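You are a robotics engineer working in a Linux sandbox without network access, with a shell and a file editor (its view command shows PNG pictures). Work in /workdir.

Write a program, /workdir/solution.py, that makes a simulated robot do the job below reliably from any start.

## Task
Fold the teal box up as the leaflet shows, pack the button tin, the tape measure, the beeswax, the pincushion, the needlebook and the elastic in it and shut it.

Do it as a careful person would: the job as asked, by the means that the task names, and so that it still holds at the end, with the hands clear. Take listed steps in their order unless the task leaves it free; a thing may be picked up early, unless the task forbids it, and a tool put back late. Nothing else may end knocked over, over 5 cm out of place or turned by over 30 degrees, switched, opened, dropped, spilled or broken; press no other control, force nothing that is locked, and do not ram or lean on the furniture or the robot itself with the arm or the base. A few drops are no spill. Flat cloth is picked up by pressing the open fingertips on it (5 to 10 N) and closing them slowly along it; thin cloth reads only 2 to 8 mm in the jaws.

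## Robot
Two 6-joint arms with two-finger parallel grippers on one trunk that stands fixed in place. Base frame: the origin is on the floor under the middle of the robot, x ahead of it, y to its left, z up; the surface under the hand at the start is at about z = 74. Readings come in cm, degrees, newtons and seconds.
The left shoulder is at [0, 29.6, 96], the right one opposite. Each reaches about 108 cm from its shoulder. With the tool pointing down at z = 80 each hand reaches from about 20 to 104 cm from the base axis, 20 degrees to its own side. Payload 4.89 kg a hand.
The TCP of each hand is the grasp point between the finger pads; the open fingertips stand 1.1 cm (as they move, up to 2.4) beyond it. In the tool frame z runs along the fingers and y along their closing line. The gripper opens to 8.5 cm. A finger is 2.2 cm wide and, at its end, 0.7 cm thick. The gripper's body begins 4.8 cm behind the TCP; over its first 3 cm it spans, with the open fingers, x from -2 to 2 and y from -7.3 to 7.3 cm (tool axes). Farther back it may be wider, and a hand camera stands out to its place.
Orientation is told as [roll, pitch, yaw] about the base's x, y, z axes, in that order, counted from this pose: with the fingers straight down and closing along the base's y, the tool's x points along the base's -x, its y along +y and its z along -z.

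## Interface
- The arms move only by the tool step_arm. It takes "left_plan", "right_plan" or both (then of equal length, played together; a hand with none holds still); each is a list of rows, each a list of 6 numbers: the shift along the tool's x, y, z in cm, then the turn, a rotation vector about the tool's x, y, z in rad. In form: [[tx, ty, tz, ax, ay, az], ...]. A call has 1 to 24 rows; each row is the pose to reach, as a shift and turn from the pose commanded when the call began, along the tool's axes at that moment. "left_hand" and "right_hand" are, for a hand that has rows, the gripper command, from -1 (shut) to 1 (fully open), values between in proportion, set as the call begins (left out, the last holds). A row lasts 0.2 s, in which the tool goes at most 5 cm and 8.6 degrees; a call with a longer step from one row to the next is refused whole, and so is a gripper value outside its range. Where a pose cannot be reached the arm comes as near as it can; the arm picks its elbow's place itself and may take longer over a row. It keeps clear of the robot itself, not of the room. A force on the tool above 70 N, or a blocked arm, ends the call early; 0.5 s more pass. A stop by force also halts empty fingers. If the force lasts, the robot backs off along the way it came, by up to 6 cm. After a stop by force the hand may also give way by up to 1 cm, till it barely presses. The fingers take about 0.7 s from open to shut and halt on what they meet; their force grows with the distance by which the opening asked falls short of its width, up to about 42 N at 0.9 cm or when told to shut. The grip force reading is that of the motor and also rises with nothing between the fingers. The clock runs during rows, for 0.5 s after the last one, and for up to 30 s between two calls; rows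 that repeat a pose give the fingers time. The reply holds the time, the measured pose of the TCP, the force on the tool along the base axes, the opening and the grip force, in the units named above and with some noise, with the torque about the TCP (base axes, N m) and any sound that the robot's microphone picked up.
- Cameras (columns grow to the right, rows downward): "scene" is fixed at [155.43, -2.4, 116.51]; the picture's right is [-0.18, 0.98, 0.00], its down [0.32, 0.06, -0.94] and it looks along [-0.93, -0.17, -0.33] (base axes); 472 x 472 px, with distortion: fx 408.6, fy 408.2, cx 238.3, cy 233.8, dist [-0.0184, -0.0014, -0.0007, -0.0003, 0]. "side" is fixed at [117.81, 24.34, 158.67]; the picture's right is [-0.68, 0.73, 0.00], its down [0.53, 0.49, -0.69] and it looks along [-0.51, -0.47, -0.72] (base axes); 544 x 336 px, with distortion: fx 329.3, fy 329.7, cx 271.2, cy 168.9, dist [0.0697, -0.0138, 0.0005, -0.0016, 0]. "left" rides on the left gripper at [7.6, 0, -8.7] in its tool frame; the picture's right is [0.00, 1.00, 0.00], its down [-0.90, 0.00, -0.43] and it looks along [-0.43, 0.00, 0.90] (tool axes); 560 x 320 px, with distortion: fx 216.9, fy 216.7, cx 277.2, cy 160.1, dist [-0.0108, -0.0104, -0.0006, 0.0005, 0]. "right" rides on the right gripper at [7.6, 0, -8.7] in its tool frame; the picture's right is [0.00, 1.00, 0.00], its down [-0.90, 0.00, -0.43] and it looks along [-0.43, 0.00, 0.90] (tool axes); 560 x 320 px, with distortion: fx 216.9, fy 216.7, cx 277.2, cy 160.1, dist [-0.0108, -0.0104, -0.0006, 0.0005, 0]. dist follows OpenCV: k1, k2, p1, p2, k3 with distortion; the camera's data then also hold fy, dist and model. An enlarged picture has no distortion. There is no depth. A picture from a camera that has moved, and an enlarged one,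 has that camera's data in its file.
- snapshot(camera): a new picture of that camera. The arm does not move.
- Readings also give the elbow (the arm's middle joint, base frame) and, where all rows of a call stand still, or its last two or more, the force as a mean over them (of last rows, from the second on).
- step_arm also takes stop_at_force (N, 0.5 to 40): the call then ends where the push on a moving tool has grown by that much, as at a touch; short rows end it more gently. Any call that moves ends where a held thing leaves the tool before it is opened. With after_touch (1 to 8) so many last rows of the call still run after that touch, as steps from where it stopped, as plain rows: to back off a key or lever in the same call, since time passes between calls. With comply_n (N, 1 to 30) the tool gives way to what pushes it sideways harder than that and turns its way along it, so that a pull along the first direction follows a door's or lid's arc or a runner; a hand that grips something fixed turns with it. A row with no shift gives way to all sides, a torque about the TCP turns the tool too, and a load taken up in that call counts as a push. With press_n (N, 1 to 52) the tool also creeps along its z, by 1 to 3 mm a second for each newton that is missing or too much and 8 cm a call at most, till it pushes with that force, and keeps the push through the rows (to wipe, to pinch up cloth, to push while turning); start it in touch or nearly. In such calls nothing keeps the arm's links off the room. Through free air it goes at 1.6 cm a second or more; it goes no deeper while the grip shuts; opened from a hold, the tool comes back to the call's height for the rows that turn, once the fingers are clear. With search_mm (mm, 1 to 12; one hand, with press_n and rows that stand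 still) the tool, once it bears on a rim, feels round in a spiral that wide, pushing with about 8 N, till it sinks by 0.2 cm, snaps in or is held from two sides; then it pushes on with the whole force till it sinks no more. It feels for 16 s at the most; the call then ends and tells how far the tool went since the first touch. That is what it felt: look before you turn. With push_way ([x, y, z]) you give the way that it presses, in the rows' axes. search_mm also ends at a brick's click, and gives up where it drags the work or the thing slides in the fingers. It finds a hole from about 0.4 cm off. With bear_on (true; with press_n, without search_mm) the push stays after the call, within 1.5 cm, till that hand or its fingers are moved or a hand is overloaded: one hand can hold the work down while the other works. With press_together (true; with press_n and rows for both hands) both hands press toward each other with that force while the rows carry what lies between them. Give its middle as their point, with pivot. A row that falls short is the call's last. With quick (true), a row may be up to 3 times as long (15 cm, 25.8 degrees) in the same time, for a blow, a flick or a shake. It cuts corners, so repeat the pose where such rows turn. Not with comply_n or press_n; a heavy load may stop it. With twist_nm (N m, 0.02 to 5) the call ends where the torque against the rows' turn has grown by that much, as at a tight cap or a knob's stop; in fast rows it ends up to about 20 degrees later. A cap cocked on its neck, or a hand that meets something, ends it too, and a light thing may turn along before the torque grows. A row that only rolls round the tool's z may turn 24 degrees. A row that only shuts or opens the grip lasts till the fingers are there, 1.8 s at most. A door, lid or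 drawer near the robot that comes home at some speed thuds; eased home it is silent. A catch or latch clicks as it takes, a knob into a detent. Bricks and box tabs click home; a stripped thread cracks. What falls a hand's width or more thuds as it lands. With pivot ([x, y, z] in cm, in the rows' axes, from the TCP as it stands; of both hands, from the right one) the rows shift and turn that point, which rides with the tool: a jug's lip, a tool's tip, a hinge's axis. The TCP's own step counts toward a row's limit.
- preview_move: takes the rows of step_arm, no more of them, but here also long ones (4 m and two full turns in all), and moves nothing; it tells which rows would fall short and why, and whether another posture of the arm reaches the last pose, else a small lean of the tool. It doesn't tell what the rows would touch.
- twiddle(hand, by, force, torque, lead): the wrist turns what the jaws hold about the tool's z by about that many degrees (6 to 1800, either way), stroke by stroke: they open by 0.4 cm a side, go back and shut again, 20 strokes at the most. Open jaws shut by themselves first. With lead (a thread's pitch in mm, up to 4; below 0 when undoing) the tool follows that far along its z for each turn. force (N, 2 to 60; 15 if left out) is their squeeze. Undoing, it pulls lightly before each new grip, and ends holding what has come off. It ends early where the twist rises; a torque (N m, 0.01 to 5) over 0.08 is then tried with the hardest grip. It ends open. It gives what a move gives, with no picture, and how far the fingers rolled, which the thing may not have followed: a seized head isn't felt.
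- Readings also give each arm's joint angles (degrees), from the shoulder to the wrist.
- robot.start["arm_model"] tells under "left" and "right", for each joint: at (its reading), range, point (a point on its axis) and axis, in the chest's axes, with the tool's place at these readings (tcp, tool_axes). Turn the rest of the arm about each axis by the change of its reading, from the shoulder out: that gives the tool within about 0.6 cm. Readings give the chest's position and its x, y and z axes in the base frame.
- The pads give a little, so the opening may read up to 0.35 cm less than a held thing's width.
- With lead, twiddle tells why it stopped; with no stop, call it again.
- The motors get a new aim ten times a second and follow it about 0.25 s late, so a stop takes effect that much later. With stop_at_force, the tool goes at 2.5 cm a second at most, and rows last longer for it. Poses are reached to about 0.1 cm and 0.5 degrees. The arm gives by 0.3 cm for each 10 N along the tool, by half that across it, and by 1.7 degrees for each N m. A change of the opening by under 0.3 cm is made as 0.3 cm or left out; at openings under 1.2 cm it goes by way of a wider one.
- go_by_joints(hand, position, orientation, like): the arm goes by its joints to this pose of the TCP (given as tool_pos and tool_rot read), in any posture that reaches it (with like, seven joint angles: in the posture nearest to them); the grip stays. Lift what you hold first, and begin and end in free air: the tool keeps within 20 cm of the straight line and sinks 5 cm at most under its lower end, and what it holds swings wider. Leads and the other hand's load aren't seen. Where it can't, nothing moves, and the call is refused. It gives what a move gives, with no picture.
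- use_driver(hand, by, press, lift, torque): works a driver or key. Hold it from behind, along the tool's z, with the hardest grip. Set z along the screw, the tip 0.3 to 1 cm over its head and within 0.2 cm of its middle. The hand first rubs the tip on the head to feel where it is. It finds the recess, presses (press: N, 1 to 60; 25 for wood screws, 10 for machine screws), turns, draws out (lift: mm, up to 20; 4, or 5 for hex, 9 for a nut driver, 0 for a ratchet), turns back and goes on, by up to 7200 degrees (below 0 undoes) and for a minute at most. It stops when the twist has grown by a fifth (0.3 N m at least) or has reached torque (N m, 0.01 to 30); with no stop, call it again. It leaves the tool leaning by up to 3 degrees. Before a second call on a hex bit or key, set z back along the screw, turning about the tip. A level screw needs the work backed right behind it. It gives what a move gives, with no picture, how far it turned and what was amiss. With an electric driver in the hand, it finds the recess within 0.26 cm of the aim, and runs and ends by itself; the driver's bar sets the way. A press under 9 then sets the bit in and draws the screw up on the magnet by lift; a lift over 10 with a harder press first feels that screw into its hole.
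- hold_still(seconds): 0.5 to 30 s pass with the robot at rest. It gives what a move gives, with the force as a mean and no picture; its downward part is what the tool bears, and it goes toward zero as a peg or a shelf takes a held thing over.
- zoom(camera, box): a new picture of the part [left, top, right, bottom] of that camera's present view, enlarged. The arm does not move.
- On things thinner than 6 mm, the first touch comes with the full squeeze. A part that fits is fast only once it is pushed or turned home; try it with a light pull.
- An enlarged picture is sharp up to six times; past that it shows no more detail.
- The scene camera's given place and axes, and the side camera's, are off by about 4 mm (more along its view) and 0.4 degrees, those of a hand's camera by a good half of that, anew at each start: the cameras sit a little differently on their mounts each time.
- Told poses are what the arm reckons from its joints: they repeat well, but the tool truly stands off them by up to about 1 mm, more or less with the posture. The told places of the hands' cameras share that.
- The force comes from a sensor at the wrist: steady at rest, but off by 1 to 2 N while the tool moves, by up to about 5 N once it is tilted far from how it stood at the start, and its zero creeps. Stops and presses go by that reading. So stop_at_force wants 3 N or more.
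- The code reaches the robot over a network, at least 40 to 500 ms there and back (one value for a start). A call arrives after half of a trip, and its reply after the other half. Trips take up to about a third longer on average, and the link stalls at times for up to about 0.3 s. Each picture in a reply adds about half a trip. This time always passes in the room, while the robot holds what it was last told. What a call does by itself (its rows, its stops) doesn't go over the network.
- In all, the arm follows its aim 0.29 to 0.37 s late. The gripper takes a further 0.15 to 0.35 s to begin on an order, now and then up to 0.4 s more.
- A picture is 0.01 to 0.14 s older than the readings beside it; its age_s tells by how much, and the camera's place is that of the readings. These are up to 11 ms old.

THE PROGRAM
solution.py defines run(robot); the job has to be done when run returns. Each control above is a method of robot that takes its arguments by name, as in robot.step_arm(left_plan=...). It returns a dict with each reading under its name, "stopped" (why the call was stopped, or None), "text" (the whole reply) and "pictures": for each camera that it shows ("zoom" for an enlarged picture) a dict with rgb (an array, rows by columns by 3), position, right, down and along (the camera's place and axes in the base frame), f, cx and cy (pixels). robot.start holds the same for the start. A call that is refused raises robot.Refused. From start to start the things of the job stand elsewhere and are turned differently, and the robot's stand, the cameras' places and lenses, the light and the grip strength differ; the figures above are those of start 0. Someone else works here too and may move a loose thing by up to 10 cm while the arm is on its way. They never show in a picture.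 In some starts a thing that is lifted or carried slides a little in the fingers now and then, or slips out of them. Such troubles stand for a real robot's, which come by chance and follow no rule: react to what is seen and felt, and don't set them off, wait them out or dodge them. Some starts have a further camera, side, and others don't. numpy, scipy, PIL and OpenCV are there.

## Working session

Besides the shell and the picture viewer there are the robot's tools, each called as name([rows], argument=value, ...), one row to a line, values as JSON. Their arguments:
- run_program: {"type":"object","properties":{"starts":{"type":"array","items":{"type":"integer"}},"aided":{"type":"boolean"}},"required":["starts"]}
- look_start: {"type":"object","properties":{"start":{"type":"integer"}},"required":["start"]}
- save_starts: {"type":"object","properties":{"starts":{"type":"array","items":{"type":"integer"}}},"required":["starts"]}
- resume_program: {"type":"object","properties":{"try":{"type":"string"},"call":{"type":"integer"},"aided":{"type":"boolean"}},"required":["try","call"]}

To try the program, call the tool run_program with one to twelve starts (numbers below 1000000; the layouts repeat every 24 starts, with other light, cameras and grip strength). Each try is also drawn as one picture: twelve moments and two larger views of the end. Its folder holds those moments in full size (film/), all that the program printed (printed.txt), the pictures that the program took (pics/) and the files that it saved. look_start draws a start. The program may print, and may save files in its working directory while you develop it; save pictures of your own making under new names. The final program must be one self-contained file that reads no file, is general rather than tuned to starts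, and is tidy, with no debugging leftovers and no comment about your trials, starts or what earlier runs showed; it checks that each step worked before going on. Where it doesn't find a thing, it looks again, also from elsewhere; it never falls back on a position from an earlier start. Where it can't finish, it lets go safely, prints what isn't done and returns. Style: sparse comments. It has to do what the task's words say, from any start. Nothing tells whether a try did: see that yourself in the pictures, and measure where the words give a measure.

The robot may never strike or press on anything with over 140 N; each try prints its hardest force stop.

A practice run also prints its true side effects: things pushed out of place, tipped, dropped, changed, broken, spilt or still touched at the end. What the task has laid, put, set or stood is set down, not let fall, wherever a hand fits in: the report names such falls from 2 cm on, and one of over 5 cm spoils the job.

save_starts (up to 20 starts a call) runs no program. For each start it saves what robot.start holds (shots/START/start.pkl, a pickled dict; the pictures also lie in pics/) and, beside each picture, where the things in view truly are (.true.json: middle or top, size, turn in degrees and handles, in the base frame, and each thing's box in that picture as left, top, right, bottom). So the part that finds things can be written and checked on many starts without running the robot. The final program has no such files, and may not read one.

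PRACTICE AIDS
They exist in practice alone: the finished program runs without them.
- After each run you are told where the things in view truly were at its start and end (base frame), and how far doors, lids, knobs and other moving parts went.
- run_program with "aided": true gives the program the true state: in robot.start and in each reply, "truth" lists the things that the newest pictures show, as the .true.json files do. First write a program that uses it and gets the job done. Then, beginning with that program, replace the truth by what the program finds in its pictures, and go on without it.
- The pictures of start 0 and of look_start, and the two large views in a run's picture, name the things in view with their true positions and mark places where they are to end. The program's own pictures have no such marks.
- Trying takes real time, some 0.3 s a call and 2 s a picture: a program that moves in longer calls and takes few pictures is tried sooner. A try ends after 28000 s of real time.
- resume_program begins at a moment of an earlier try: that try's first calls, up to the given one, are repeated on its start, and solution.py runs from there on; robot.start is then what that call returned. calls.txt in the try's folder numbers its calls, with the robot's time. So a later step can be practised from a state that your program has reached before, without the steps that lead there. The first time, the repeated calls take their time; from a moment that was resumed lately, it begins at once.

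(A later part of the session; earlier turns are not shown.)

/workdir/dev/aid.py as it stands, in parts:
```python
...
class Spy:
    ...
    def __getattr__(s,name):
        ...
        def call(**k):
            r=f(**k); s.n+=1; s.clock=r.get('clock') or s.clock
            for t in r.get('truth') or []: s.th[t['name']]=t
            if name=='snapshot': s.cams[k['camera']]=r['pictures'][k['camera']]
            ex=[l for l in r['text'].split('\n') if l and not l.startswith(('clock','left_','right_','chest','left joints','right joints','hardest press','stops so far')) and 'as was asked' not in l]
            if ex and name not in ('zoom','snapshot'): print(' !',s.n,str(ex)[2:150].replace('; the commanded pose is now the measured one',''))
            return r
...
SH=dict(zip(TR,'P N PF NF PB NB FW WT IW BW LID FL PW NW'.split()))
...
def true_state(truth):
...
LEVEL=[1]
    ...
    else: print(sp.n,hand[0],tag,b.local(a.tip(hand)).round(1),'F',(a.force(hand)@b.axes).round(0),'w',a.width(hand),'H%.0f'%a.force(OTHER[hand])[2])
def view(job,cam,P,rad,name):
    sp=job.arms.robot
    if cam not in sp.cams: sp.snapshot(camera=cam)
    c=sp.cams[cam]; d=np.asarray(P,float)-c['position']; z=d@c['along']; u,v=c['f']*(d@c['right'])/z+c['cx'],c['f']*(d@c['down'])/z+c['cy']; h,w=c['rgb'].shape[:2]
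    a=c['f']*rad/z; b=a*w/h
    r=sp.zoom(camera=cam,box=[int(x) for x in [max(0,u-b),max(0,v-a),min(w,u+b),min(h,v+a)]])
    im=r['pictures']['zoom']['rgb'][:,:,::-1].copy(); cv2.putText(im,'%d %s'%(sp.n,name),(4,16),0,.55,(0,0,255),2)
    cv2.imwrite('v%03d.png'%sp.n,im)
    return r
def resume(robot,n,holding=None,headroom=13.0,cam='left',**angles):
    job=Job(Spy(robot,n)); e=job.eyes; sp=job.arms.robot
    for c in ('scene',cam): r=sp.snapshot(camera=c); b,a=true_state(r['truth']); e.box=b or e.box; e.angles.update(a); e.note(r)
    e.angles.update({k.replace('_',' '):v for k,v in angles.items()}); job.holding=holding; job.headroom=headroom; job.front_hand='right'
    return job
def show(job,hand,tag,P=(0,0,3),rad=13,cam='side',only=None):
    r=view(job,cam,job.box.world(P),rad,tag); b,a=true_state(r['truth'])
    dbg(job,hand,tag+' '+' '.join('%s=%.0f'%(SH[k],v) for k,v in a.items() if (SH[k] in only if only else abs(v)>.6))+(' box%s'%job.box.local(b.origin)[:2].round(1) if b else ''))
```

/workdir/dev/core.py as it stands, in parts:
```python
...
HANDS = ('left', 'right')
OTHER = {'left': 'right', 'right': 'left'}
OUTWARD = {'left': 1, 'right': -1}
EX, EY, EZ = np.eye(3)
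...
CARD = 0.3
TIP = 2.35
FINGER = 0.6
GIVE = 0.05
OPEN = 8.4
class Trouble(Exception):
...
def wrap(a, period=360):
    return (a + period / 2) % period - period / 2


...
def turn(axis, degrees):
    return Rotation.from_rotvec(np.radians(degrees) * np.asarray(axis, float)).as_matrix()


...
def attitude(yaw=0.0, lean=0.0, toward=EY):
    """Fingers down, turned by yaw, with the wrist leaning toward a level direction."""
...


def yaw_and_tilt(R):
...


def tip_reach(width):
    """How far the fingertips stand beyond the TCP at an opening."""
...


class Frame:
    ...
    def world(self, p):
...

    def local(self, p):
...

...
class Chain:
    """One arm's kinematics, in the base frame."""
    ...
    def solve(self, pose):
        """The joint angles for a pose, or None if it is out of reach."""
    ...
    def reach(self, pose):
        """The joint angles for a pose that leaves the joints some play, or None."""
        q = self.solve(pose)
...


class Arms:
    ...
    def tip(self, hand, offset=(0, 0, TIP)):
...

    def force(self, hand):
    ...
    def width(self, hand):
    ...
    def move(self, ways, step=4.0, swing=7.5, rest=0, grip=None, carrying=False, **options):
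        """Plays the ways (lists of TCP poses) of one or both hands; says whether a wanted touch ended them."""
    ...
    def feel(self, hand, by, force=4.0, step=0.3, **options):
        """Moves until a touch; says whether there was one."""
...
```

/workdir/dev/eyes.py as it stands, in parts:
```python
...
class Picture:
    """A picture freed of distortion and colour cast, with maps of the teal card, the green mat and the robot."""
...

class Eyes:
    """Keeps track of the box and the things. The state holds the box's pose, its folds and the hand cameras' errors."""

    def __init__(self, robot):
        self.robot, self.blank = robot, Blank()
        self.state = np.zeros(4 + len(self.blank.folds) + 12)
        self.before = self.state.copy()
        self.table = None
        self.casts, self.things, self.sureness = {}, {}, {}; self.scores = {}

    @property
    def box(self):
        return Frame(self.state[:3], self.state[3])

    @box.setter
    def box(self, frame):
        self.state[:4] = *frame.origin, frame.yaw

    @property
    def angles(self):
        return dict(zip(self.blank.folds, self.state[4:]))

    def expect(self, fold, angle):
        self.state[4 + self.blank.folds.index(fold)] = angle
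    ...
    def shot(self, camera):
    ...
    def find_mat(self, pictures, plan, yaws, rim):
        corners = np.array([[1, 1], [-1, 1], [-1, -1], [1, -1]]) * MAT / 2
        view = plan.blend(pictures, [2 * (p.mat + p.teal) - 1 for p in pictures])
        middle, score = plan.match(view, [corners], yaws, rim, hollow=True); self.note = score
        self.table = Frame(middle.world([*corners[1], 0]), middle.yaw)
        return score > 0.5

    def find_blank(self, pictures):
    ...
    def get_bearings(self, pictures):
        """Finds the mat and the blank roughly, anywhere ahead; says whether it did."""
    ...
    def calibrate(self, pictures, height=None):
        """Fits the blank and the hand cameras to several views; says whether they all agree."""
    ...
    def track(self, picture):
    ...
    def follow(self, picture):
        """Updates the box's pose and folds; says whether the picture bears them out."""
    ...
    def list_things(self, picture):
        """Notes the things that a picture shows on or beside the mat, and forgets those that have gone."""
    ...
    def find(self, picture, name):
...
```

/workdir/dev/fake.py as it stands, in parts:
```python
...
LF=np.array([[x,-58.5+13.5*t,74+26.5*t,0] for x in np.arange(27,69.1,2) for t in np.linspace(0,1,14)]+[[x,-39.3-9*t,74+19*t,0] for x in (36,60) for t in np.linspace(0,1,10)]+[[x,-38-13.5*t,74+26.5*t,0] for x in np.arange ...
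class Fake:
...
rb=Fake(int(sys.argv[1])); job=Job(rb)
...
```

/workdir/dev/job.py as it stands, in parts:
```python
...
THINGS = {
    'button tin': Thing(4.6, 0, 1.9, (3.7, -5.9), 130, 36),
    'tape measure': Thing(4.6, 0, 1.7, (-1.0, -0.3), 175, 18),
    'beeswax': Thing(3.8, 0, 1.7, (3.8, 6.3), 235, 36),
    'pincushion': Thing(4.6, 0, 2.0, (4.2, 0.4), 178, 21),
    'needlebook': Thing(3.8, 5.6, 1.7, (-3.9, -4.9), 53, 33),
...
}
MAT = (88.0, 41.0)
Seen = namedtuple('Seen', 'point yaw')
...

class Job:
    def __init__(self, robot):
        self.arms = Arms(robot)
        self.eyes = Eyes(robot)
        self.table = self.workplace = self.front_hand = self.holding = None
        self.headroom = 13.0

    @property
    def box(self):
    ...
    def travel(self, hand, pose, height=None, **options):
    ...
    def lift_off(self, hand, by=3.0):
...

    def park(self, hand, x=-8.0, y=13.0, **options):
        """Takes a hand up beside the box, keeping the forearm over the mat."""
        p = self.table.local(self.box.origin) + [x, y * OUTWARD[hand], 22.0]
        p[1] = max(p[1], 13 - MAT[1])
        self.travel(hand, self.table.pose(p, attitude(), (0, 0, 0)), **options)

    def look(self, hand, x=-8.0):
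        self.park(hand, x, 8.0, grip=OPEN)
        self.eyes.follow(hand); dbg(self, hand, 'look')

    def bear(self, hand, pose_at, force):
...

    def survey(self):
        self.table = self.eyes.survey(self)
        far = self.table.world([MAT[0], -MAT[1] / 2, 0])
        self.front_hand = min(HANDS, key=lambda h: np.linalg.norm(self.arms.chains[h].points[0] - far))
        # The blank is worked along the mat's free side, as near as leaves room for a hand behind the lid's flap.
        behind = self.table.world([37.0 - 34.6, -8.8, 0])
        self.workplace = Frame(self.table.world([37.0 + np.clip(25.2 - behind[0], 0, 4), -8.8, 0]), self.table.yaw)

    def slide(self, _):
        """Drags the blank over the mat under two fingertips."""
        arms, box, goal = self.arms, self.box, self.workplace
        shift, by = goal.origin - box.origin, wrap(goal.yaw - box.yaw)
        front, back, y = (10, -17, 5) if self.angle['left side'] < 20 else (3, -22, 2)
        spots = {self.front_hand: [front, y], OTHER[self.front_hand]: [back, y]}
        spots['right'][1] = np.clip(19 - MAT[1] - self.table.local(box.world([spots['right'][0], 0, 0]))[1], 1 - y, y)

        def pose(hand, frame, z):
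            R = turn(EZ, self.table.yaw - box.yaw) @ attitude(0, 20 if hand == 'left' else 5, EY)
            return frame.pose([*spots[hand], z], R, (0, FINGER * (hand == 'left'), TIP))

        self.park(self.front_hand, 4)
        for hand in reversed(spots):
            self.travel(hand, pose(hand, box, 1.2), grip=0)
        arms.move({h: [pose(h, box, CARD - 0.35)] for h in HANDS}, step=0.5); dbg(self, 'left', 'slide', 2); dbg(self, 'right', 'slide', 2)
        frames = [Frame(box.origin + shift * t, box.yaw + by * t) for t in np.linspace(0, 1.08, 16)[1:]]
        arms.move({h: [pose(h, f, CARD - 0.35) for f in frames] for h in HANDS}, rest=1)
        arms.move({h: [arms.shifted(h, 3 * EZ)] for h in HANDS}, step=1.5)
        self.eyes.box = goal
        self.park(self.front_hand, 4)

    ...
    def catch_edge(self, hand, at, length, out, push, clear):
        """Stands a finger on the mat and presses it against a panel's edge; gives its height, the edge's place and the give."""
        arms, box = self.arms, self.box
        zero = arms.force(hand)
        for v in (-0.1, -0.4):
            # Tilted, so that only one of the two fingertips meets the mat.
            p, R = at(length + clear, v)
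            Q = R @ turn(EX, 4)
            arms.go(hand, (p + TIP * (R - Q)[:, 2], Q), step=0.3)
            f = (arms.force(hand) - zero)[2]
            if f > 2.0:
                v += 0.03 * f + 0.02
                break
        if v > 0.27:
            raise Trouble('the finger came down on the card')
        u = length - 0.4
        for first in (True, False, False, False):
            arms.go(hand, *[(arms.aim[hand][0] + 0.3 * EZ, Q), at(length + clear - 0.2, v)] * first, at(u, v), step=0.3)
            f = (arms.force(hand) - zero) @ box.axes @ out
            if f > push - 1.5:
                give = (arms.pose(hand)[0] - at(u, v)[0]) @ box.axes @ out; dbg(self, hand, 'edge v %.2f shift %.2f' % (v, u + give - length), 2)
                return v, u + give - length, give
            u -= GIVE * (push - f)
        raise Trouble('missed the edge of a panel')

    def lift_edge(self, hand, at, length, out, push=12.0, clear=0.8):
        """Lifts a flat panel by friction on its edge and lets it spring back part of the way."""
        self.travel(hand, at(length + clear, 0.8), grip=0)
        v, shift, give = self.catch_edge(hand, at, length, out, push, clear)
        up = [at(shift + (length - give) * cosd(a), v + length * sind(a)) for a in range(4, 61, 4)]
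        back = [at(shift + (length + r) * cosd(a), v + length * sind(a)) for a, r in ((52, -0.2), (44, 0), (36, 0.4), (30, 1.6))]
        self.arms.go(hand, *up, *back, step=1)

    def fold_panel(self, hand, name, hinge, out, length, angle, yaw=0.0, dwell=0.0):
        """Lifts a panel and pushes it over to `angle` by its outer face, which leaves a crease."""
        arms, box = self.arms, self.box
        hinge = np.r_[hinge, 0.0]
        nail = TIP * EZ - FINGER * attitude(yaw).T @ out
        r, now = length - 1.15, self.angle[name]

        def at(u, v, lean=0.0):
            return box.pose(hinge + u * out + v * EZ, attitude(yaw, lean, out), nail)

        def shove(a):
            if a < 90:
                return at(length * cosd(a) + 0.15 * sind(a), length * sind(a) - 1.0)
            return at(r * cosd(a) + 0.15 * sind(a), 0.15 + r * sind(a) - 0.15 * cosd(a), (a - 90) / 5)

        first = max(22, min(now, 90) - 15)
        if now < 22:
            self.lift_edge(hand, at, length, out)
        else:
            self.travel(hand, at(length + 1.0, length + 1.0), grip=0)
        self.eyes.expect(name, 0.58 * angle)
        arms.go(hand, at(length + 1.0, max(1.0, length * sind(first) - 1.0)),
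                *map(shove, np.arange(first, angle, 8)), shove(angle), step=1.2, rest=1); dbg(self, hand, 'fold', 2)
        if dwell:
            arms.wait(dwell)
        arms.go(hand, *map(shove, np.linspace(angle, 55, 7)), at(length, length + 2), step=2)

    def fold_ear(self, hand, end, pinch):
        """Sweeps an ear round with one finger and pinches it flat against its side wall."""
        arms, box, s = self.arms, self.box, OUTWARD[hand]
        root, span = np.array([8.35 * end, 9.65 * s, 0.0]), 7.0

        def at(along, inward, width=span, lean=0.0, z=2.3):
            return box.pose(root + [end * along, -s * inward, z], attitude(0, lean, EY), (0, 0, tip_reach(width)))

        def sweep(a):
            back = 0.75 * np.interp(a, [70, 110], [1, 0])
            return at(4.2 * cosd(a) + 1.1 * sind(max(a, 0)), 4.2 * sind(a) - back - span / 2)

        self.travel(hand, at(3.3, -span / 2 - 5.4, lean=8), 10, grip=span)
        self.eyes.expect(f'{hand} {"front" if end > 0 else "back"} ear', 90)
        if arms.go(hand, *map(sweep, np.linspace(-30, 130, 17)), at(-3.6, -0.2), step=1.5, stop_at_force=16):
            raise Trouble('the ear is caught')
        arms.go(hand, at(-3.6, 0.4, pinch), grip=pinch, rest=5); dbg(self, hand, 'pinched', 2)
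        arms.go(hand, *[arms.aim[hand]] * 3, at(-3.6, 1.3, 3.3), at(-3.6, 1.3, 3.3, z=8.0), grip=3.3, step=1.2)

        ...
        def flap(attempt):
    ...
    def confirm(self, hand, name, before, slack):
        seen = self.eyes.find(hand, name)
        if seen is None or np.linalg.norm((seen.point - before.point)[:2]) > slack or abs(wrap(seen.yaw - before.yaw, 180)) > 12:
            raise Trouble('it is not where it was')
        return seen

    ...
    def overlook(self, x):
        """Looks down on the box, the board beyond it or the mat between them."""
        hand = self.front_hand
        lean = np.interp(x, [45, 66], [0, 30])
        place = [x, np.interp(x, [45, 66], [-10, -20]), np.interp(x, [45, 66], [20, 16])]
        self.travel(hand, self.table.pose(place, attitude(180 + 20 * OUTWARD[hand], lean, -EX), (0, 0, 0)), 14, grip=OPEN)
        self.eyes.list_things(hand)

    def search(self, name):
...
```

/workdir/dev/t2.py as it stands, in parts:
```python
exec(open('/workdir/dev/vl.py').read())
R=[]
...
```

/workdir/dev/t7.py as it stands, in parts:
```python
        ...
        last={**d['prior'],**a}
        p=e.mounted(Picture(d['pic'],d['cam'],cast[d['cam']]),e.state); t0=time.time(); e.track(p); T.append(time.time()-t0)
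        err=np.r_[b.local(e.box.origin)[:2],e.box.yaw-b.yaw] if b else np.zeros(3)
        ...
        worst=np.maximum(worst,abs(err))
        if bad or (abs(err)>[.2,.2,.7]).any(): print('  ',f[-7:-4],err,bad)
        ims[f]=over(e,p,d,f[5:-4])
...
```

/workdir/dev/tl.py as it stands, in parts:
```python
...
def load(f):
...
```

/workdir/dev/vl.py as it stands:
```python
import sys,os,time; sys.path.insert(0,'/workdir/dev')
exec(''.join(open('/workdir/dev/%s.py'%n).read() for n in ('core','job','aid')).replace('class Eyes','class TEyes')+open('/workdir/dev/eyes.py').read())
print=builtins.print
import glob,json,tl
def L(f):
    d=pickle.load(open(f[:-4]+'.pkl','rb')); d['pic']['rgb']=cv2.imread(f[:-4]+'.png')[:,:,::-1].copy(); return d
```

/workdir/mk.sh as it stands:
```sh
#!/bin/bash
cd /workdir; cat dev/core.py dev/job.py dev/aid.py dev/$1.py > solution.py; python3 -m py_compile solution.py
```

View /workdir/dev/a.png

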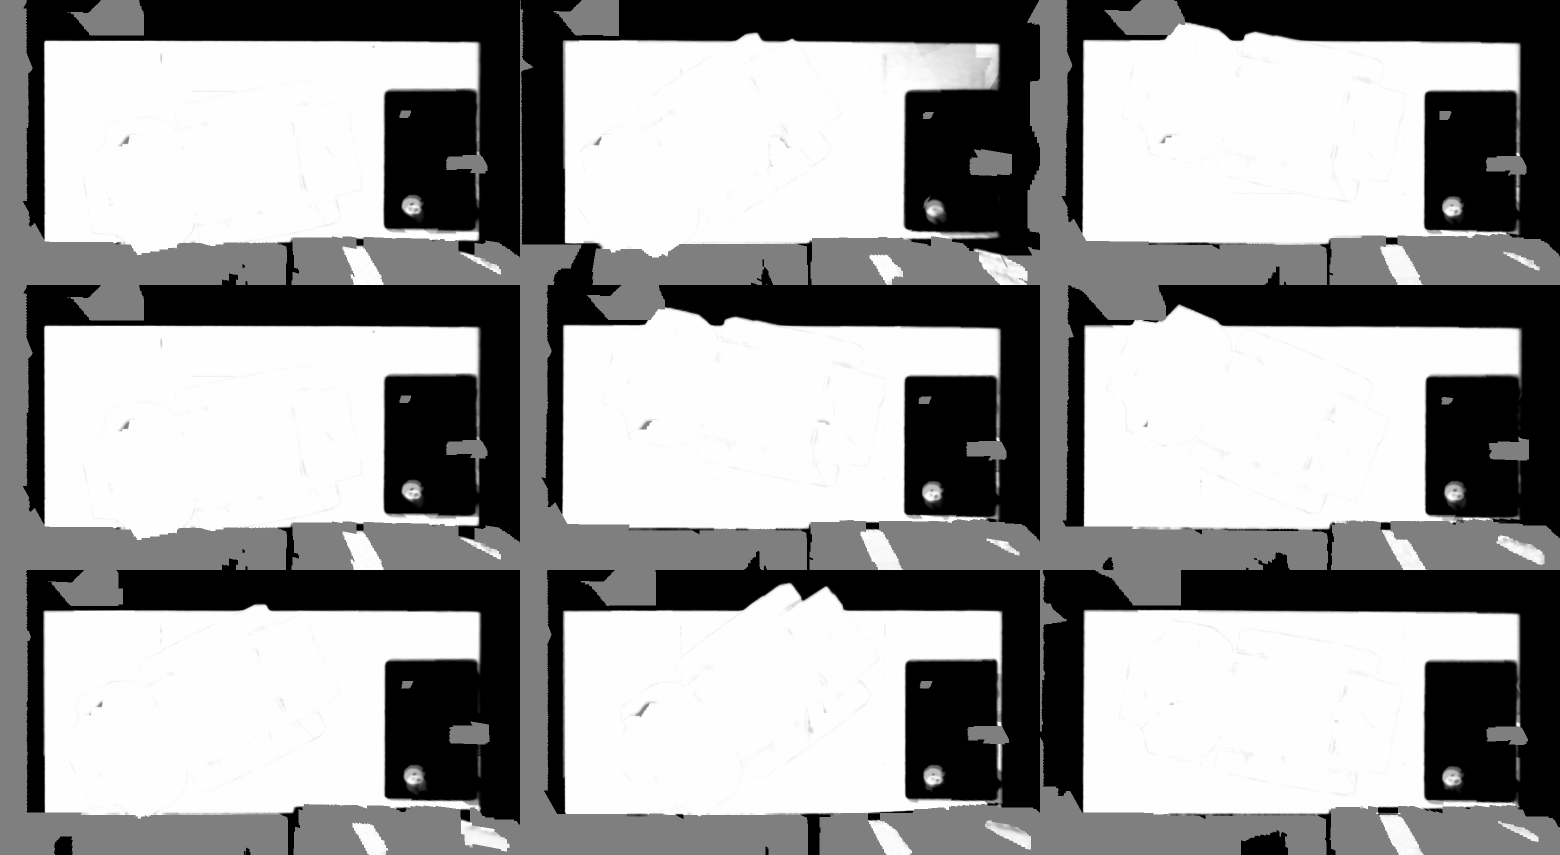

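```bash
cd /workdir && cat dev/fake.py; sed -n 1,200p dev/kin.py
```

```text
# dry run: perfect arms, no physics; checks reach, row limits and clearances.  fake.py START [every]
import pickle,sys,json,glob,os,inspect
exec(''.join(open('/workdir/dev/%s.py'%n).read() for n in ('core','job','aid')))
print=builtins.print; LEVEL[0]=-1; V=len(sys.argv)>3; EVERY=int(sys.argv[2]) if len(sys.argv)>2 else 3
def spheres(ch,q):
    c,C,pts,ax=ch.forward(q); el,w1,w2=pts[2],pts[3],pts[4]; wc=c-24.2*C[:,2]; out=[]
    def seg(a,b,r):
        for t in np.linspace(0,1,max(2,int(np.linalg.norm(b-a)/2.5))): out.append(np.r_[a+(b-a)*t,r])
    lat=(w2-w1)/np.linalg.norm(w2-w1); d=(wc-w2)/np.linalg.norm(wc-w2)
    seg(el,w1,4.2); seg(w1-1.5*lat,w2,4.2); seg(w2-1.5*d,wc,4.2); seg(wc-1.5*C[:,2],c-9*C[:,2],4.0)
    seg(c-9.6*C[:,2]+7.3*C[:,0],c-9.6*C[:,2]-3.4*C[:,0],2.4); seg(c-6*C[:,2]+5*C[:,1],c-6*C[:,2]-5*C[:,1],2.3); seg(c-6*C[:,2],c+1*C[:,2],1.5)
    return np.array(out)
def gap(A,B): return (np.linalg.norm(A[:,None,:3]-B[None,:,:3],axis=2)-A[:,None,3]-B[None,:,3]).min()
LF=np.array([[x,-58.5+13.5*t,74+26.5*t,0] for x in np.arange(27,69.1,2) for t in np.linspace(0,1,14)]+[[x,-39.3-9*t,74+19*t,0] for x in (36,60) for t in np.linspace(0,1,10)]+[[x,-38-13.5*t,74+26.5*t,0] for x in np.arange(71,114.1,2) for t in np.linspace(0,1,14)])+[-20,-2,-74.07,0]
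class Fake:
    class Refused(Exception): pass
    def __init__(s,n):
        s.start=pickle.load(open(f'/workdir/shots/{n}/start.pkl','rb')); s.r=dict(s.start); s.r['text']=''; s.t=0; s.a=Arms(s); s.log={}; s.k=0; s.th={}; s.n=0; s.cams={}
        s.truth=list({t['name']:t for f in glob.glob(f'/workdir/shots/{n}/pics/*.true.json') for t in json.load(open(f))['things']}.values()); s.th={t['name']:t for t in s.truth}
        s.P={h:s.a.pose(h) for h in HANDS}; s.q={h:s.a.chains[h].solve(s.P[h]) for h in HANDS}; s.sp={h:spheres(s.a.chains[h],s.q[h]) for h in HANDS}
    def hold_still(s,seconds): s.t+=seconds; return s.r
    def step_arm(s,**k):
        names=[f.function for f in inspect.stack(0) if f.function not in ('step_arm','play','move','go','<module>','work','ensure','action','<lambda>','feel')]; tag='<'.join(names[:3])
        L=s.log.setdefault(tag,[99,99,99,0,0]); s.r=dict(s.r); s.r['stopped']=None; hs=[h for h in HANDS if h+'_plan' in k]; P0=dict(s.P); n=len(k[hs[0]+'_plan']); assert n<=24
        for i in range(n):
            s.k+=1
            for h in hs:
                row=np.array(k[h+'_plan'][i]); p,R=P0[h]; new=(p+R@row[:3],R@Rotation.from_rotvec(row[3:]).as_matrix())
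                assert np.linalg.norm(new[0]-s.P[h][0])<5 and np.degrees(np.linalg.norm(rotvec(new[1].T@s.P[h][1])))<8.6
                s.P[h]=new
                if s.k%EVERY and i<n-1: continue
                q=s.a.chains[h].solve(new)
                if q is None or abs(q[5])>175 or abs(q[5]-s.q[h][5])>90: L[3]+=1; V and print(tag,h,job.table.local(new[0]).round(0),np.round(np.hstack(yaw_and_tilt(new[1]))),None if q is None else q.round(0),s.q[h][5].round(0))
                if q is not None: s.q[h]=q; s.sp[h]=spheres(s.a.chains[h],q); L[2]=min(L[2],q[2])
            if s.k%EVERY and i<n-1: continue
            lf=LF.copy(); lf[:,:3]=job.table.world(LF[:,:3]); L[0]=min(L[0],*[gap(s.sp[h],lf) for h in hs]); L[1]=min(L[1],gap(s.sp['left'],s.sp['right']))
        for h in hs:
            s.r[h+'_tool_pos']=s.P[h][0]; s.r[h+'_tool_rot']=Rotation.from_matrix(s.P[h][1]@DOWN).as_euler('xyz',degrees=True); s.r[h+'_joint angles']=np.insert(s.q[h],2,0)
            if h+'_hand' in k: s.r[h+'_grip_width']=(k[h+'_hand']+1)*4.25+0.2
            s.r[h+'_ft_force']=[0,0,50]
        if k.get('stop_at_force',99)<10:
            h=hs[0]; s.P[h]=(P0[h][0]-2.9*EZ,P0[h][1]); s.r[h+'_tool_pos']=s.P[h][0]; s.r['stopped']='as was asked'
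        s.t+=0.2*n+0.8; L[4]+=0.2*n+0.8; s.n+=1; return s.r
Eyes.shot=lambda s,*a,**k:{'truth':s.robot.truth}
Eyes.follow=lambda s,h:None
_put=Job.put
def put(s,h,n,g):
    _put(s,h,n,g); rb.th[n].update(centre=s.spot(n),yaw=s.placing_yaw(h,n))
Job.put=put
Job.bear=lambda s,h,p,f:s.arms.go(h,p(0))
Job.catch_edge=lambda s,*a:(0,0,0.6)
Job.seat_front=lambda s,h:None
_cg=Job.choose_grasp
def cg(s,h,n,seen):
    r=_cg(s,h,n,seen); print(n,np.round(r),s.arms.chains[h].solve(s.reaching(seen.point,*r[:3])).round(0)) if V else 0; return r
Job.choose_grasp=cg
if os.environ.get('ONLY'): Job.work=lambda s:(s.survey(),s.place_blank())
rb=Fake(int(sys.argv[1])); job=Job(rb)
try: job.work()
except Trouble as t: print('TROUBLE',t)
print('time %.0f calls %d'%(rb.t,rb.n))
for t,L in rb.log.items():
    if L[0]<3.5 or L[1]<4 or L[2]<12 or L[3]: print('%-45s leaflet %.1f arms %.1f elbow %.0f unreachable %d'%(t,*L[:4]))
# dev-only arm kinematics and clearance
import pickle,numpy as np,sys
from scipy.spatial.transform import Rotation as Ro
exec(open('/workdir/dev/old/core.py').read())
S=pickle.load(open('/workdir/shots/14/start.pkl','rb')); J=[0,1,3,4,5,6]
def fk(h,q):
    m=S['arm_model'][h]; R=np.eye(3); t=np.zeros(3); pts=[];ax=[]
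    for k,j in enumerate(J):
        p=R@np.array(m['point'][j])+t; a=R@np.array(m['axis'][j]); a/=np.linalg.norm(a); pts.append(p); ax.append(a)
        Q=turn(a,q[k]-m['at'][j]); R=Q@R; t=Q@(t-p)+p
    o=np.array([0,0,96.])
    return R@np.array(m['tcp'])+t+o,R@np.array(m['tool_axes']).T,np.array(pts)+o,np.array(ax)
def ik(h,p,R,q=None):
    m=S['arm_model'][h]
    if q is None: q=np.array([m['at'][j] for j in J])
    q=q.copy(); lo,hi=np.array([m['range'][j] for j in J]).T
    for i in range(200):
        c,C,pts,ax=fk(h,q); e=np.r_[p-c,30*Ro.from_matrix(R@C.T).as_rotvec()]
        n=np.linalg.norm(e)
        if n<0.02: return q
        if n>8: e*=8/n
        Jm=np.c_[np.cross(ax,c-pts),30*ax].T
        q=np.clip(q+np.degrees(np.linalg.solve(Jm.T@Jm+0.5*np.eye(6),Jm.T@e)),lo,hi)
    return None
def spheres(h,q):
    c,C,pts,ax=fk(h,q); el,w1,w2=pts[2],pts[3],pts[4]; wc=c-24.2*C[:,2]; out=[]
    def seg(a,b,r):
        for t in np.linspace(0,1,max(2,int(np.linalg.norm(b-a)/2))): out.append(np.r_[a+(b-a)*t,r])
    lat=(w2-w1)/np.linalg.norm(w2-w1); d=(wc-w2)/np.linalg.norm(wc-w2)
    seg(el,w1,4.2); seg(w1-1.5*lat,w2,4.2); seg(w2-1.5*d,wc,4.2); seg(wc-1.5*C[:,2],c-9*C[:,2],4.0)
    seg(c-9.6*C[:,2]+7.3*C[:,0],c-9.6*C[:,2]-3.4*C[:,0],2.4); seg(c-6*C[:,2]+5*C[:,1],c-6*C[:,2]-5*C[:,1],2.3); seg(c-6*C[:,2],c+1*C[:,2],1.5)
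    return np.array(out)
def gap(A,B): return (np.linalg.norm(A[:,None,:3]-B[None,:,:3],axis=2)-A[:,None,3]-B[None,:,3]).min()
def leaflet():
    P=[[x,-39.3+(-45+39.3)*t,74+26.5*t,0] for x in np.arange(27,69.1,2) for t in np.linspace(0,1,14)]
    P+=[[x,-38-14*t,74+25*t,0] for x in np.arange(70,112.1,2) for t in np.linspace(0,1,14)]
    return np.array(P)
LF=leaflet()
# table frame -> base frame for three stands
STANDS={'n':Frame([0,0,0],0),'x5':Frame([-5,0,0],0),'y5':Frame([0,5,0],0),'xy5':Frame([-5,5,0],0),'t':Frame([0,10,0],-45)}
def solve(h,p,R,stand):
    f=STANDS[stand]; q=ik(h,f.local(p),f.axes.T@R)
    if q is None: return None
    s=spheres(h,q); s[:,:3]=f.world(s[:,:3]); return s
def check(box,poses,stand):
    s={h:solve(h,*box.pose(*a),stand) for h,a in poses.items()}
    if any(v is None for v in s.values()): return ' X:'+''.join(h[0] for h,v in s.items() if v is None)+'   '
    return '%3.0f/%-3.0f'%(min(gap(v,LF) for v in s.values()),gap(s['left'],s['right']) if len(s)>1 else 99)
```

```bash
cd /workdir && python3 - <<'P'
s=open('dev/job.py').read()
def rep(a,b,n=1):
    global s
    assert s.count(a)>=1,a
    s=s.replace(a,b)
head=s[:s.index("class Job:")]
s=s[len(head):]
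head=head.replace("MAT = (88.0, 41.0)","MAT = (87.0, 40.7)")
open('dev/things.py','w').write(head.rstrip()+'\n')
s='\n\n'+s
rep("self.table = self.workplace = self.front_hand = self.holding = None","self.workplace = self.front_hand = self.holding = None")
rep("""    @property
    def box(self):""","""    @property
    def table(self):
        return self.eyes.table

    @property
    def box(self):""")
rep("def park(self, hand, x=-8.0, y=13.0, **options):","def park(self, hand, x=-8.0, y=13.0, z=22.0, **options):")
rep("[x, y * OUTWARD[hand], 22.0]","[x, y * OUTWARD[hand], z]")
rep("""        self.park(hand, x, 8.0, grip=OPEN)
        self.eyes.follow(hand); dbg(self, hand, 'look')
""","""        for place in ((x, 8, 22), (x - 4, 14, 28), (x + 6, 10, 28)):
            self.park(hand, *place, grip=OPEN)
            if self.eyes.follow(self.eyes.shot(hand)):
                return
        raise Trouble('lost sight of the box')
""")
a=s.index("    def survey(self):"); b=s.index("    def slide(self, _):")
s=s[:a]+'''    def get_bearings(self):
        arms = self.arms
        for yaw in (0, 60, -60):
            arms.move({h: [(arms.aim[h][0], attitude(yaw * OUTWARD[h]))] for h in HANDS})
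            if self.eyes.get_bearings([self.eyes.shot(camera) for camera in ('scene', *HANDS)]):
                return
        raise Trouble('could not find the blank on its mat')

    def view_blank(self):
        """Pictures of the flat blank that agree with each other, from four sides."""
        for _ in range(3):
            x, pictures = self.table.local(self.box.origin)[0], []
            for hand, place, yaw in (('left', [x - 8, 2, 30], 0), ('right', [x + 4, -22, 30], 0),
                                     ('left', [x - 8, -3, 26], -90), ('right', [x - 4, -26, 28], 90)):
                self.travel(hand, self.table.pose(place, attitude(yaw), (0, 0, 0)), 26 if yaw else 34, grip=OPEN)
                pictures.append(self.eyes.shot(hand))
            if self.eyes.find_blank(pictures) and self.eyes.calibrate(pictures):
                return pictures
        raise Trouble('the pictures of the blank disagree')

    def feel_height(self):
        self.park('right', 4)
        R = turn(EZ, self.table.yaw - self.box.yaw) @ attitude(0, 10, EY)
        self.travel('left', self.box.pose([-17, 5, 2.0], R, (0, FINGER, TIP)), grip=0)
        if not self.arms.feel('left', -3.5 * EZ):
            raise Trouble('could not feel the table')
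        height = self.arms.tip('left', (0, FINGER, TIP))[2] - CARD; dbg(self, 'left', 'height %.2f seen %.2f' % (height, self.box.origin[2]))
        self.lift_off('left')
        return height

    def survey(self):
        self.get_bearings()
        pictures = self.view_blank()
        self.eyes.calibrate(pictures, self.feel_height())
        far = self.table.world([MAT[0], -MAT[1] / 2, 0])
        self.front_hand = min(HANDS, key=lambda h: np.linalg.norm(self.arms.chains[h].points[0] - far))
        # The blank is worked along the mat's free side, as near as leaves room for a hand behind the lid's flap.
        behind = self.table.world([36.2 - 34.6, -8.5, 0])
        self.workplace = Frame(self.table.world([36.2 + np.clip(25.2 - behind[0], 0, 4), -8.5, 0]), self.table.yaw)

'''+s[b:]
rep("""            u -= GIVE * (push - f)
        raise Trouble('missed the edge of a panel')
""","""            u -= GIVE * (push - f)
        return None
""")
rep('''gives its height, the edge's place and the give."""''','''gives its height, the edge's place and the give.

        A panel that already stands up a little offers no edge, and gives None.
        """''')
rep("""        v, shift, give = self.catch_edge(hand, at, length, out, push, clear)
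""","""        caught = self.catch_edge(hand, at, length, out, push, clear)
        if not caught:
            return
        v, shift, give = caught
""")
rep("        if now < 22:\n","        if now < 30:\n")
rep("seen = self.eyes.find(hand, name)","seen = self.eyes.find(self.eyes.shot(hand), name)")
rep("""        lean = np.interp(x, [45, 66], [0, 30])""","""        lean = np.interp(x, [45, 66], [0, 38])""")
rep("""        self.eyes.list_things(hand)
""","""        picture = self.eyes.shot(hand)
        self.eyes.list_things(picture)
        if x < 45 and not self.eyes.follow(picture):
            self.look(hand)
""")
rep("""                self.eyes.follow(hand); dbg(self, hand, 'look')
""","")
open('dev/job.py','w').write(s)
s=open('dev/eyes.py').read()
rep("[2 * (p.mat + p.teal) - 1 for p in pictures]","[2 * p.mat + p.teal - 1 for p in pictures]")
open('dev/eyes.py','w').write(s)
s=open('dev/aid.py').read()
a=s.index("class Eyes:"); b=s.index("def view(job")
s=s[:a]+'''LEVEL=[1]; JOB=[None]
_shot,_follow,_list,_init=Eyes.shot,Eyes.follow,Eyes.list_things,Job.__init__
def _ji(s,r): _init(s,r); JOB[0]=s; s.eyes.shown={}
Job.__init__=_ji
def keep(e,p,tag):
    r=p.reply; pic=dict(r['pictures'][p.camera]); cv2.imwrite('L%03d.png'%p.n,pic.pop('rgb')[:,:,::-1])
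    pickle.dump(dict(cam=p.camera,tag=tag,pic=pic,truth=r.get('truth'),state=e.state.copy(),before=e.before.copy(),cast=p.cast,table=e.table and (e.table.origin,e.table.yaw),reply={k:v for k,v in r.items() if k.startswith(HANDS)}),open('L%03d.pkl'%p.n,'wb'))
def _s(e,camera):
    p=_shot(e,camera); p.reply=e.robot.last; p.n=e.robot.n; keep(e,p,'shot'); return p
def _f(e,p):
    keep(e,p,'look'); ok=_follow(e,p); sp=e.robot; b,a=true_state(p.reply.get('truth') or [])
    ch={k:v for k,v in e.angles.items() if abs(v-e.shown.get(k,0))>3.5 or abs(v-a.get(k,v))>5}; e.shown.update(ch)
    print(sp.n,'t%.0f'%sp.clock,'' if ok else 'DISAGREE','%.2f'%e.wrong[-1],e.table.local(e.box.origin)[:2].round(1),'%.1f'%wrap(e.box.yaw-e.table.yaw),' '.join('%s=%.0f%s'%(SH[k],v,'(%.0f)'%a[k] if abs(v-a.get(k,v))>3 else '') for k,v in ch.items()),
      'ERR %s %.1f'%(b.local(e.box.origin)[:2],e.box.yaw-b.yaw) if b and (np.abs(b.local(e.box.origin)[:2]).max()>.25 or abs(e.box.yaw-b.yaw)>1) else '')
    pickle.dump(dict(state=e.state,casts=e.casts,table=(e.table.origin,e.table.yaw),things={k:tuple(v) for k,v in e.things.items()},sureness=e.sureness,job={k:v for k,v in vars(JOB[0]).items() if k in('front_hand','holding','headroom')},wp=JOB[0].workplace and JOB[0].workplace.origin),open('S%03d.pkl'%p.n,'wb'))
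    return ok
def _l(e,p):
    keep(e,p,'things'); _list(e,p); T={t['name']:t for t in p.reply.get('truth') or []}; o=''
    for n,sc in e.scores.items():
        if n in e.things and sc>.45 and e.sureness[n]==sc:
            er=np.r_[(e.things[n].point-T[n]['centre'])[:2],wrap(e.things[n].yaw-T[n]['yaw'],180)*(THINGS[n].length>0)] if n in T else np.zeros(3)
            o+=' %s%.0f%s'%(n[:2],sc*100,er.round(1) if (abs(er)>[.6,.6,8]).any() else '')
    print(e.robot.n,'things',o) if LEVEL[0]>0 else 0
Eyes.shot,Eyes.follow,Eyes.list_things=_s,_f,_l
def dbg(job,hand,tag,level=0):
    if level>LEVEL[0]: return
    a=job.arms; b=job.box; sp=a.robot
    print(sp.n,hand[0],tag,b.local(a.tip(hand)).round(1),'F',(a.force(hand)@b.axes).round(0),'w',a.width(hand),'H%.0f'%a.force(OTHER[hand])[2])
'''+s[b:s.index("def resume(")]+'''def resume(robot,n,S):
    job=Job(Spy(robot,n)); e=job.eyes; e.state=np.array(S['state']); e.before=e.state.copy(); e.casts={k:np.array(v) for k,v in S['casts'].items()}; e.table=Frame(*S['table'])
    e.things={k:Seen(np.array(v[0]),v[1]) for k,v in S['things'].items()}; e.sureness=dict(S['sureness']); vars(job).update(S['job']); job.workplace=Frame(S['wp'],e.table.yaw)
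    return job
'''+s[s.index("def show("):]
rep("r=f(**k); s.n+=1;","r=s.last=f(**k); s.n+=1;")
open('dev/aid.py','w').write(s)
s=open('dev/fake.py').read()
rep("('core','job','aid')","('core','things','eyes','job','aid')")
rep("+[-20,-2,-74.07,0]","+[-20.8,-1.7,-74.07,0]")
rep("""Eyes.shot=lambda s,*a,**k:{'truth':s.robot.truth}
Eyes.follow=lambda s,h:None
""","""Eyes.shot=lambda s,*a,**k:None
Eyes.follow=Eyes.find_blank=Eyes.calibrate=lambda s,*a:True
def gb(e,p):
    T=rb.th; yaw=wrap(T['elastic']['yaw']-177); f=Frame(np.r_[T['elastic']['centre'][:2],74.07],yaw); e.table=Frame(f.world([20.8-93,1.7+13,0]),yaw); e.box=true_state(rb.truth)[0]; return True
Eyes.get_bearings=gb
def lt(e,p): e.things.update({n:Seen(np.r_[rb.th[n]['centre'][:2],74.7],rb.th[n]['yaw']*(THINGS[n].length>0)) for n in THINGS})
Eyes.list_things=lt
""")
rep("lf=LF.copy();","if job.table is None: continue\n            lf=LF.copy();")
open('dev/fake.py','w').write(s)
open('dev/vl.py','w').write('''import sys,os,time,builtins; sys.path.insert(0,'/workdir/dev')
_a=open('/workdir/dev/aid.py').read()
exec(''.join(open('/workdir/dev/%s.py'%n).read() for n in ('core','things','eyes','job'))+_a[:_a.index('LEVEL=[1]')])
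print=builtins.print
import glob,json,tl
def L(f):
    d=pickle.load(open(f[:-4]+'.pkl','rb')); d['pic']['rgb']=cv2.imread(f[:-4]+'.png')[:,:,::-1].copy(); return d
''')
open('mk.sh','w').write('''#!/bin/bash
cd /workdir; cat dev/core.py dev/things.py dev/eyes.py dev/job.py dev/aid.py dev/$1.py > solution.py; python3 -m py_compile solution.py
''')
s=open('dev/t7.py').read()
rep("e.track(p); T.append","ok=e.follow(p); T.append")
rep("if bad or","if not ok or e.wrong[-1]>.03: print('  ',f[-7:-4],ok,e.wrong[-1])\n        if 0 and bad or")
open('dev/t7.py','w').write(s)
P
python3 dev/t2.py | grep -v 'mat x'; python3 dev/t7.py runs/044_start14 runs/044_start8 runs/040_start1 | grep -v '\[.*='
```

```text
[-1.5  -2.65 -1.   -2.3  -1.41 -1.98  0.77  0.91] [2.5  0.35 0.   1.39 0.46 4.56 1.25 1.14] 0.29939818382263184
runs/040_start0 True True 74.50 [-0.09  0.12] -0.2 [ 0.99 -0.16] -0.25 1.05 [0. 0. 0. 0.] 1.5s
runs/040_start1 True True 73.97 [-0.   -0.06] -0.1 [ 0.99 -0.16] -0.25 0.87 [0. 0. 0. 0.] 1.3s
runs/040_start14 True True 74.31 [-0.1  -0.05] -0.4 [0.97 0.42] -0.75 0.90 [0. 0. 0. 0.] 1.3s
runs/044_start0 True True 74.50 [-0.09  0.12] -0.2 [ 0.99 -0.16] -0.25 1.05 [0. 0. 0. 0.] 1.3s
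runs/044_start14 True True 74.31 [-0.1  -0.03] -0.4 [0.97 0.42] -0.75 0.88 [0. 0. 0. 0.] 1.3s
runs/044_start22 True True 74.41 [ 0.04 -0.01] -0.1 [ 0.99 -0.16] -0.25 0.91 [0. 0. 0. 0.] 1.3s
runs/044_start3 True True 74.38 [-0.    0.04] 0.1 [ 0.9  -0.35] 0.00 1.04 [0. 0. 0. 0.] 1.2s
runs/044_start7 True True 73.83 [-0.07 -0.03] 0.0 [ 1.1  -0.15] 0.00 1.05 [0. 0. 0. 0.] 1.3s
runs/044_start8 True True 73.93 [-0.08 -0.12] -0.5 [0.88 0.03] -0.50 1.08 [0. 0. 0. 0.] 1.3s
   068 [-0.06 -0.25 -0.71] 
   131 [-0.04 -0.2  -0.7 ] 
   145 [-0.09 -0.24 -0.37] 
   183 [ 0.   -0.23 -0.4 ] 
   206 [-0.1  -0.22 -0.22] 
runs/044_start14 [0.15 0.25 0.71] 1.7s
   041 True 0.036
   080 [-0.1  -0.3  -0.62] 
runs/044_start8 [0.22 0.3  0.62] 1.6s
   027 [ 0.21 -0.01 -0.12] 
   041 [0.12 0.37 0.72] 
   051 [0.15 0.2  0.32] 
   067 [ 0.03 -0.37 -0.8 ] 
runs/040_start1 [0.21 0.37 0.8 ] 1.7s
```

```bash
cd /workdir && for s in 17 41 0 8; do echo == $s; python3 dev/fake.py $s 3; done 2>&1 | cut -c1-120
```

```text
== 17
TROUBLE a place is out of reach
time 4 calls 2
== 41
TROUBLE a place is out of reach
time 4 calls 2
== 0
time 551 calls 208
travel<lift_edge<fold_panel                   leaflet 2.6 arms 4.0 elbow 54 unreachable 0
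lift_edge<fold_panel<wall                     leaflet 3.2 arms 8.0 elbow 97 unreachable 0
fold_panel<wall<fold_side                     leaflet 2.4 arms 3.8 elbow 95 unreachable 0
fold_ear<turn_in<fold_side                    leaflet 3.3 arms 4.8 elbow 75 unreachable 0
tuck_front<roll<fold_front                    leaflet 14.6 arms 2.0 elbow 34 unreachable 0
lift_off<tuck_front<roll                      leaflet 17.6 arms 3.0 elbow 83 unreachable 0
fold_panel<crease_lid                         leaflet 4.0 arms 3.4 elbow 99 unreachable 0
lift_edge<fold_panel<flap                     leaflet 31.0 arms 2.9 elbow 99 unreachable 0
fold_panel<flap<crease_lid                    leaflet 31.3 arms 2.1 elbow 99 unreachable 0
shut_lid                                      leaflet 17.3 arms 3.4 elbow 56 unreachable 0
== 8
time 552 calls 208
travel<lift_edge<fold_panel                   leaflet 3.4 arms 4.0 elbow 52 unreachable 0
fold_panel<wall<fold_side                     leaflet 3.6 arms 3.8 elbow 85 unreachable 0
tuck_front<roll<fold_front                    leaflet 16.4 arms 2.1 elbow 33 unreachable 0
lift_off<tuck_front<roll                      leaflet 17.9 arms 2.5 elbow 83 unreachable 0
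fold_panel<crease_lid                         leaflet 4.8 arms 3.4 elbow 99 unreachable 0
lift_edge<fold_panel<flap                     leaflet 32.2 arms 2.8 elbow 99 unreachable 0
fold_panel<flap<crease_lid                    leaflet 32.0 arms 2.1 elbow 99 unreachable 0
travel<hold_corner<shut_lid                   leaflet 40.2 arms 3.3 elbow 83 unreachable 0
shut_lid                                      leaflet 17.7 arms 3.4 elbow 56 unreachable 0
lift_off<shut_lid                             leaflet 18.0 arms 3.7 elbow 99 unreachable 0
```

```bash
cd /workdir && python3 - <<'P'
s=open('dev/job.py').read()
def rep(a,b,n=1):
    global s
    assert s.count(a)>=1,a
    s=s.replace(a,b)
rep('''    def park(self, hand''','''    def hover(self, hand, place, R, height=0.0, **options):
        """Takes a hand to a place over the table, or as far toward it as the arm reaches."""
        p, R = self.table.pose(place, R, (0, 0, 0))
        for _ in range(12):
            if self.arms.chains[hand].reach((p + max(0, height - place[2]) * EZ, R)) is not None:
                break
            p -= 2 * self.table.axes @ EX
        self.travel(hand, (p, R), height, **options)

    def park(self, hand''')
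rep("self.travel(hand, self.table.pose(p, attitude(), (0, 0, 0)), **options)","self.hover(hand, p, attitude(), **options)")
rep("self.travel(hand, self.table.pose(place, attitude(yaw), (0, 0, 0)), 26 if yaw else 34, grip=OPEN)","self.hover(hand, place, attitude(yaw), 26 if yaw else 34, grip=OPEN)")
rep("self.travel(hand, self.table.pose(place, attitude(180 + 20 * OUTWARD[hand], lean, -EX), (0, 0, 0)), 14, grip=OPEN)","self.hover(hand, place, attitude(180 + 20 * OUTWARD[hand], lean, -EX), 14, grip=OPEN)")
open('dev/job.py','w').write(s)
s=open('dev/fake.py').read()
rep("except Trouble as t: print('TROUBLE',t)","except Trouble as t: print('TROUBLE',t,[f.name for f in traceback.extract_tb(t.__traceback__)])")
rep("rb=Fake(","_ac=Arms.across\ndef ac(s,h,a,b):\n    if s.chains[h].solve(b) is None: print('NOREACH',h,job.table.local(b[0]).round(1),np.round(np.hstack(yaw_and_tilt(job.table.axes.T@b[1]))),[f.function for f in inspect.stack(0)][2:6])\n    return _ac(s,h,a,b)\nArms.across=ac\nrb=Fake(")
open('dev/fake.py','w').write(s)
P
python3 dev/fake.py 17 3 v 2>&1 | cut -c1-150 | awk '!s[$1 $2]++ || /leaflet|NOREACH/' | head -60
```

```text
travel<fold_ear<turn_in left [25. 10.  4.] [45. -8. -0.  0.] None 28.0
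NOREACH right [ 47.9 -26.8  10. ] [ 0. -8. -0. -0.] ['travel', 'fold_ear', 'turn_in', 'ensure']
turn in the right ears: a place is out of reach
NOREACH right [ 47.9 -26.8  10. ] [ 0. -8. -0. -0.] ['travel', 'fold_ear', 'turn_in', 'ensure']
NOREACH right [ 47.9 -26.8  10. ] [ 0. -8. -0. -0.] ['travel', 'fold_ear', 'turn_in', 'ensure']
NOREACH right [ 47.9 -26.8  10. ] [ 0. -8. -0. -0.] ['travel', 'fold_ear', 'turn_in', 'ensure']
TROUBLE could not turn in the right ears ['<module>', 'work', 'fold_side', 'ensure']
time 176 calls 68
fold_panel<wall<fold_side                     leaflet 5.3 arms 3.8 elbow 55 unreachable 0
travel<fold_ear<turn_in                       leaflet 39.2 arms 6.3 elbow 99 unreachable 1
```

```bash
cd /workdir && cat > dev/k8.py <<'E'
exec(open('/workdir/dev/vl.py').read())
st=pickle.load(open('shots/17/start.pkl','rb')); e=Eyes(None); e.get_bearings([Picture(p,c) for c,p in st['pictures'].items()]); T=e.table
C={h:Chain(st,h) for h in HANDS}
for h in HANDS: print(h,T.local(C[h].points[0]),C[h].range.tolist())
for x in (25,27,29):
  for lean in (8,0,-8):
    q=C['left'].solve(T.pose([x,10,2.3],attitude(0,lean,EY),(0,0,1.6))); print(x,lean,q)
for x in (42,44,46,48,50,52):
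  print(x,[ (lambda q: None if q is None else round(q[2]))(C['right'].solve(T.pose([x,-26.8,z],turn(EY,-l)@attitude(0,8,EY),(0,0,1.6)))) for l in (0,6,12,18) for z in (2.3,8.4)])
E
python3 dev/k8.py
```

```text
left [12.87 32.88 22.01] [[-170.0, 170.0], [-95.0, 112.0], [2.0, 164.0], [-66.0, 273.0], [-170.0, 170.0], [-175.0, 175.0]]
right [-45.47 -27.56  22.01] [[-170.0, 170.0], [-95.0, 112.0], [2.0, 164.0], [-66.0, 273.0], [-170.0, 170.0], [-175.0, 175.0]]
25 8 None
25 0 [-13.08  -3.44 161.4  157.97  90.    30.91]
25 -8 [ -6.01  -0.11 156.07 151.03  96.29  38.26]
27 8 None
27 0 [-15.57  -1.69 159.87 158.19  90.    28.42]
27 -8 [ -8.6    1.34 154.75 151.45  96.51  35.65]
29 8 [-26.1   -1.97 162.99 163.51  82.39  18.06]
29 0 [-17.77   0.07 158.17 158.26  90.    26.22]
29 -8 [-10.96   2.85 153.27 151.74  96.7   33.29]
42 [40, 37, 50, 48, 58, 56, 65, 64]
44 [31, 27, 43, 41, 52, 50, 59, 58]
46 [17, 9, 34, 31, 45, 43, 53, 52]
48 [None, None, 23, 18, 37, 35, 46, 45]
50 [None, None, None, None, 26, 23, 38, 37]
52 [None, None, None, None, 7, None, 28, 27]
```

```bash
cd /workdir && python3 - <<'P'
s=open('dev/job.py').read()
def rep(a,b,n=1):
    global s
    assert s.count(a)>=1,a
    s=s.replace(a,b)
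rep('''    def fold_ear(self''','''    def stretch(self, hand, point):
        """The lean toward the robot that a hand needs to work at a point of the box."""
        for lean in range(0, 25, 3):
            if self.arms.chains[hand].reach(self.box.pose(point, attitude(0, lean, -EX))) is not None:
                return turn(EY, -lean)
        raise Trouble('the box is out of reach')

    def fold_ear(self''')
rep("""span = np.array([8.35 * end, 9.65 * s, 0.0]), 7.0
""","""span = np.array([8.35 * end, 9.65 * s, 0.0]), 7.0
        stretch = self.stretch(hand, root + [5 * end, 9 * s, 8])
""")
rep("z], attitude(0, lean, EY), (0, 0, tip_reach(width)))","z], stretch @ attitude(0, lean, EY), (0, 0, tip_reach(width)))")
rep("- 5.4, lean=8), 10","- 5.4, lean=8 * (hand == 'right')), 10")
open('dev/job.py','w').write(s)
P
python3 dev/fake.py 17 3 v 2>&1 | cut -c1-150 | awk '!s[$1 $2]++ || /leaflet/' | head -60
```

```text
raise_back right [ 28. -18.  15.] [45.  0. 43.  0.] None -4.0
button tin [-164.   36.    7.    5.] [  -8.   67.   57.  160.   95. -173.]
tape measure [-161.   18.    7.    5.] [  -9.   53.   76.  147.   93. -171.]
beeswax [-170.   36.    6.    4.] [-21.  54.  87. 176.  83. 171.]
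pincushion [192.  21.   7.   5.] [  -5.   60.   63.  144.   93. -173.]
needlebook [-130.   33.    6.    4.] [  -7.   63.   62.  151.  112. -143.]
elastic [-138.   18.    5.    3.] [ -13.   47.   87.  150.   99. -152.]
NOREACH right [ 45.4 -18.6  20. ] [-0. 38.  0.  0.] ['travel', 'hold_corner', 'shut_lid', 'ensure']
shut the lid: a place is out of reach
TROUBLE could not shut the lid ['<module>', 'work', 'ensure']
time 520 calls 198
travel<hover<park                             leaflet 10.5 arms 2.5 elbow 24 unreachable 0
travel<lift_edge<fold_panel                   leaflet 5.1 arms 2.7 elbow 55 unreachable 0
fold_panel<wall<fold_side                     leaflet 5.3 arms 3.8 elbow 55 unreachable 0
tuck_front<roll<fold_front                    leaflet 28.3 arms 2.1 elbow 95 unreachable 0
lift_off<tuck_front<roll                      leaflet 30.4 arms 3.6 elbow 99 unreachable 0
fold_panel<crease_lid                         leaflet 8.0 arms 3.4 elbow 99 unreachable 0
lift_edge<fold_panel<flap                     leaflet 32.0 arms 2.9 elbow 99 unreachable 0
fold_panel<flap<crease_lid                    leaflet 32.0 arms 2.1 elbow 99 unreachable 0
raise_back                                    leaflet 13.3 arms 10.7 elbow 35 unreachable 3
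```

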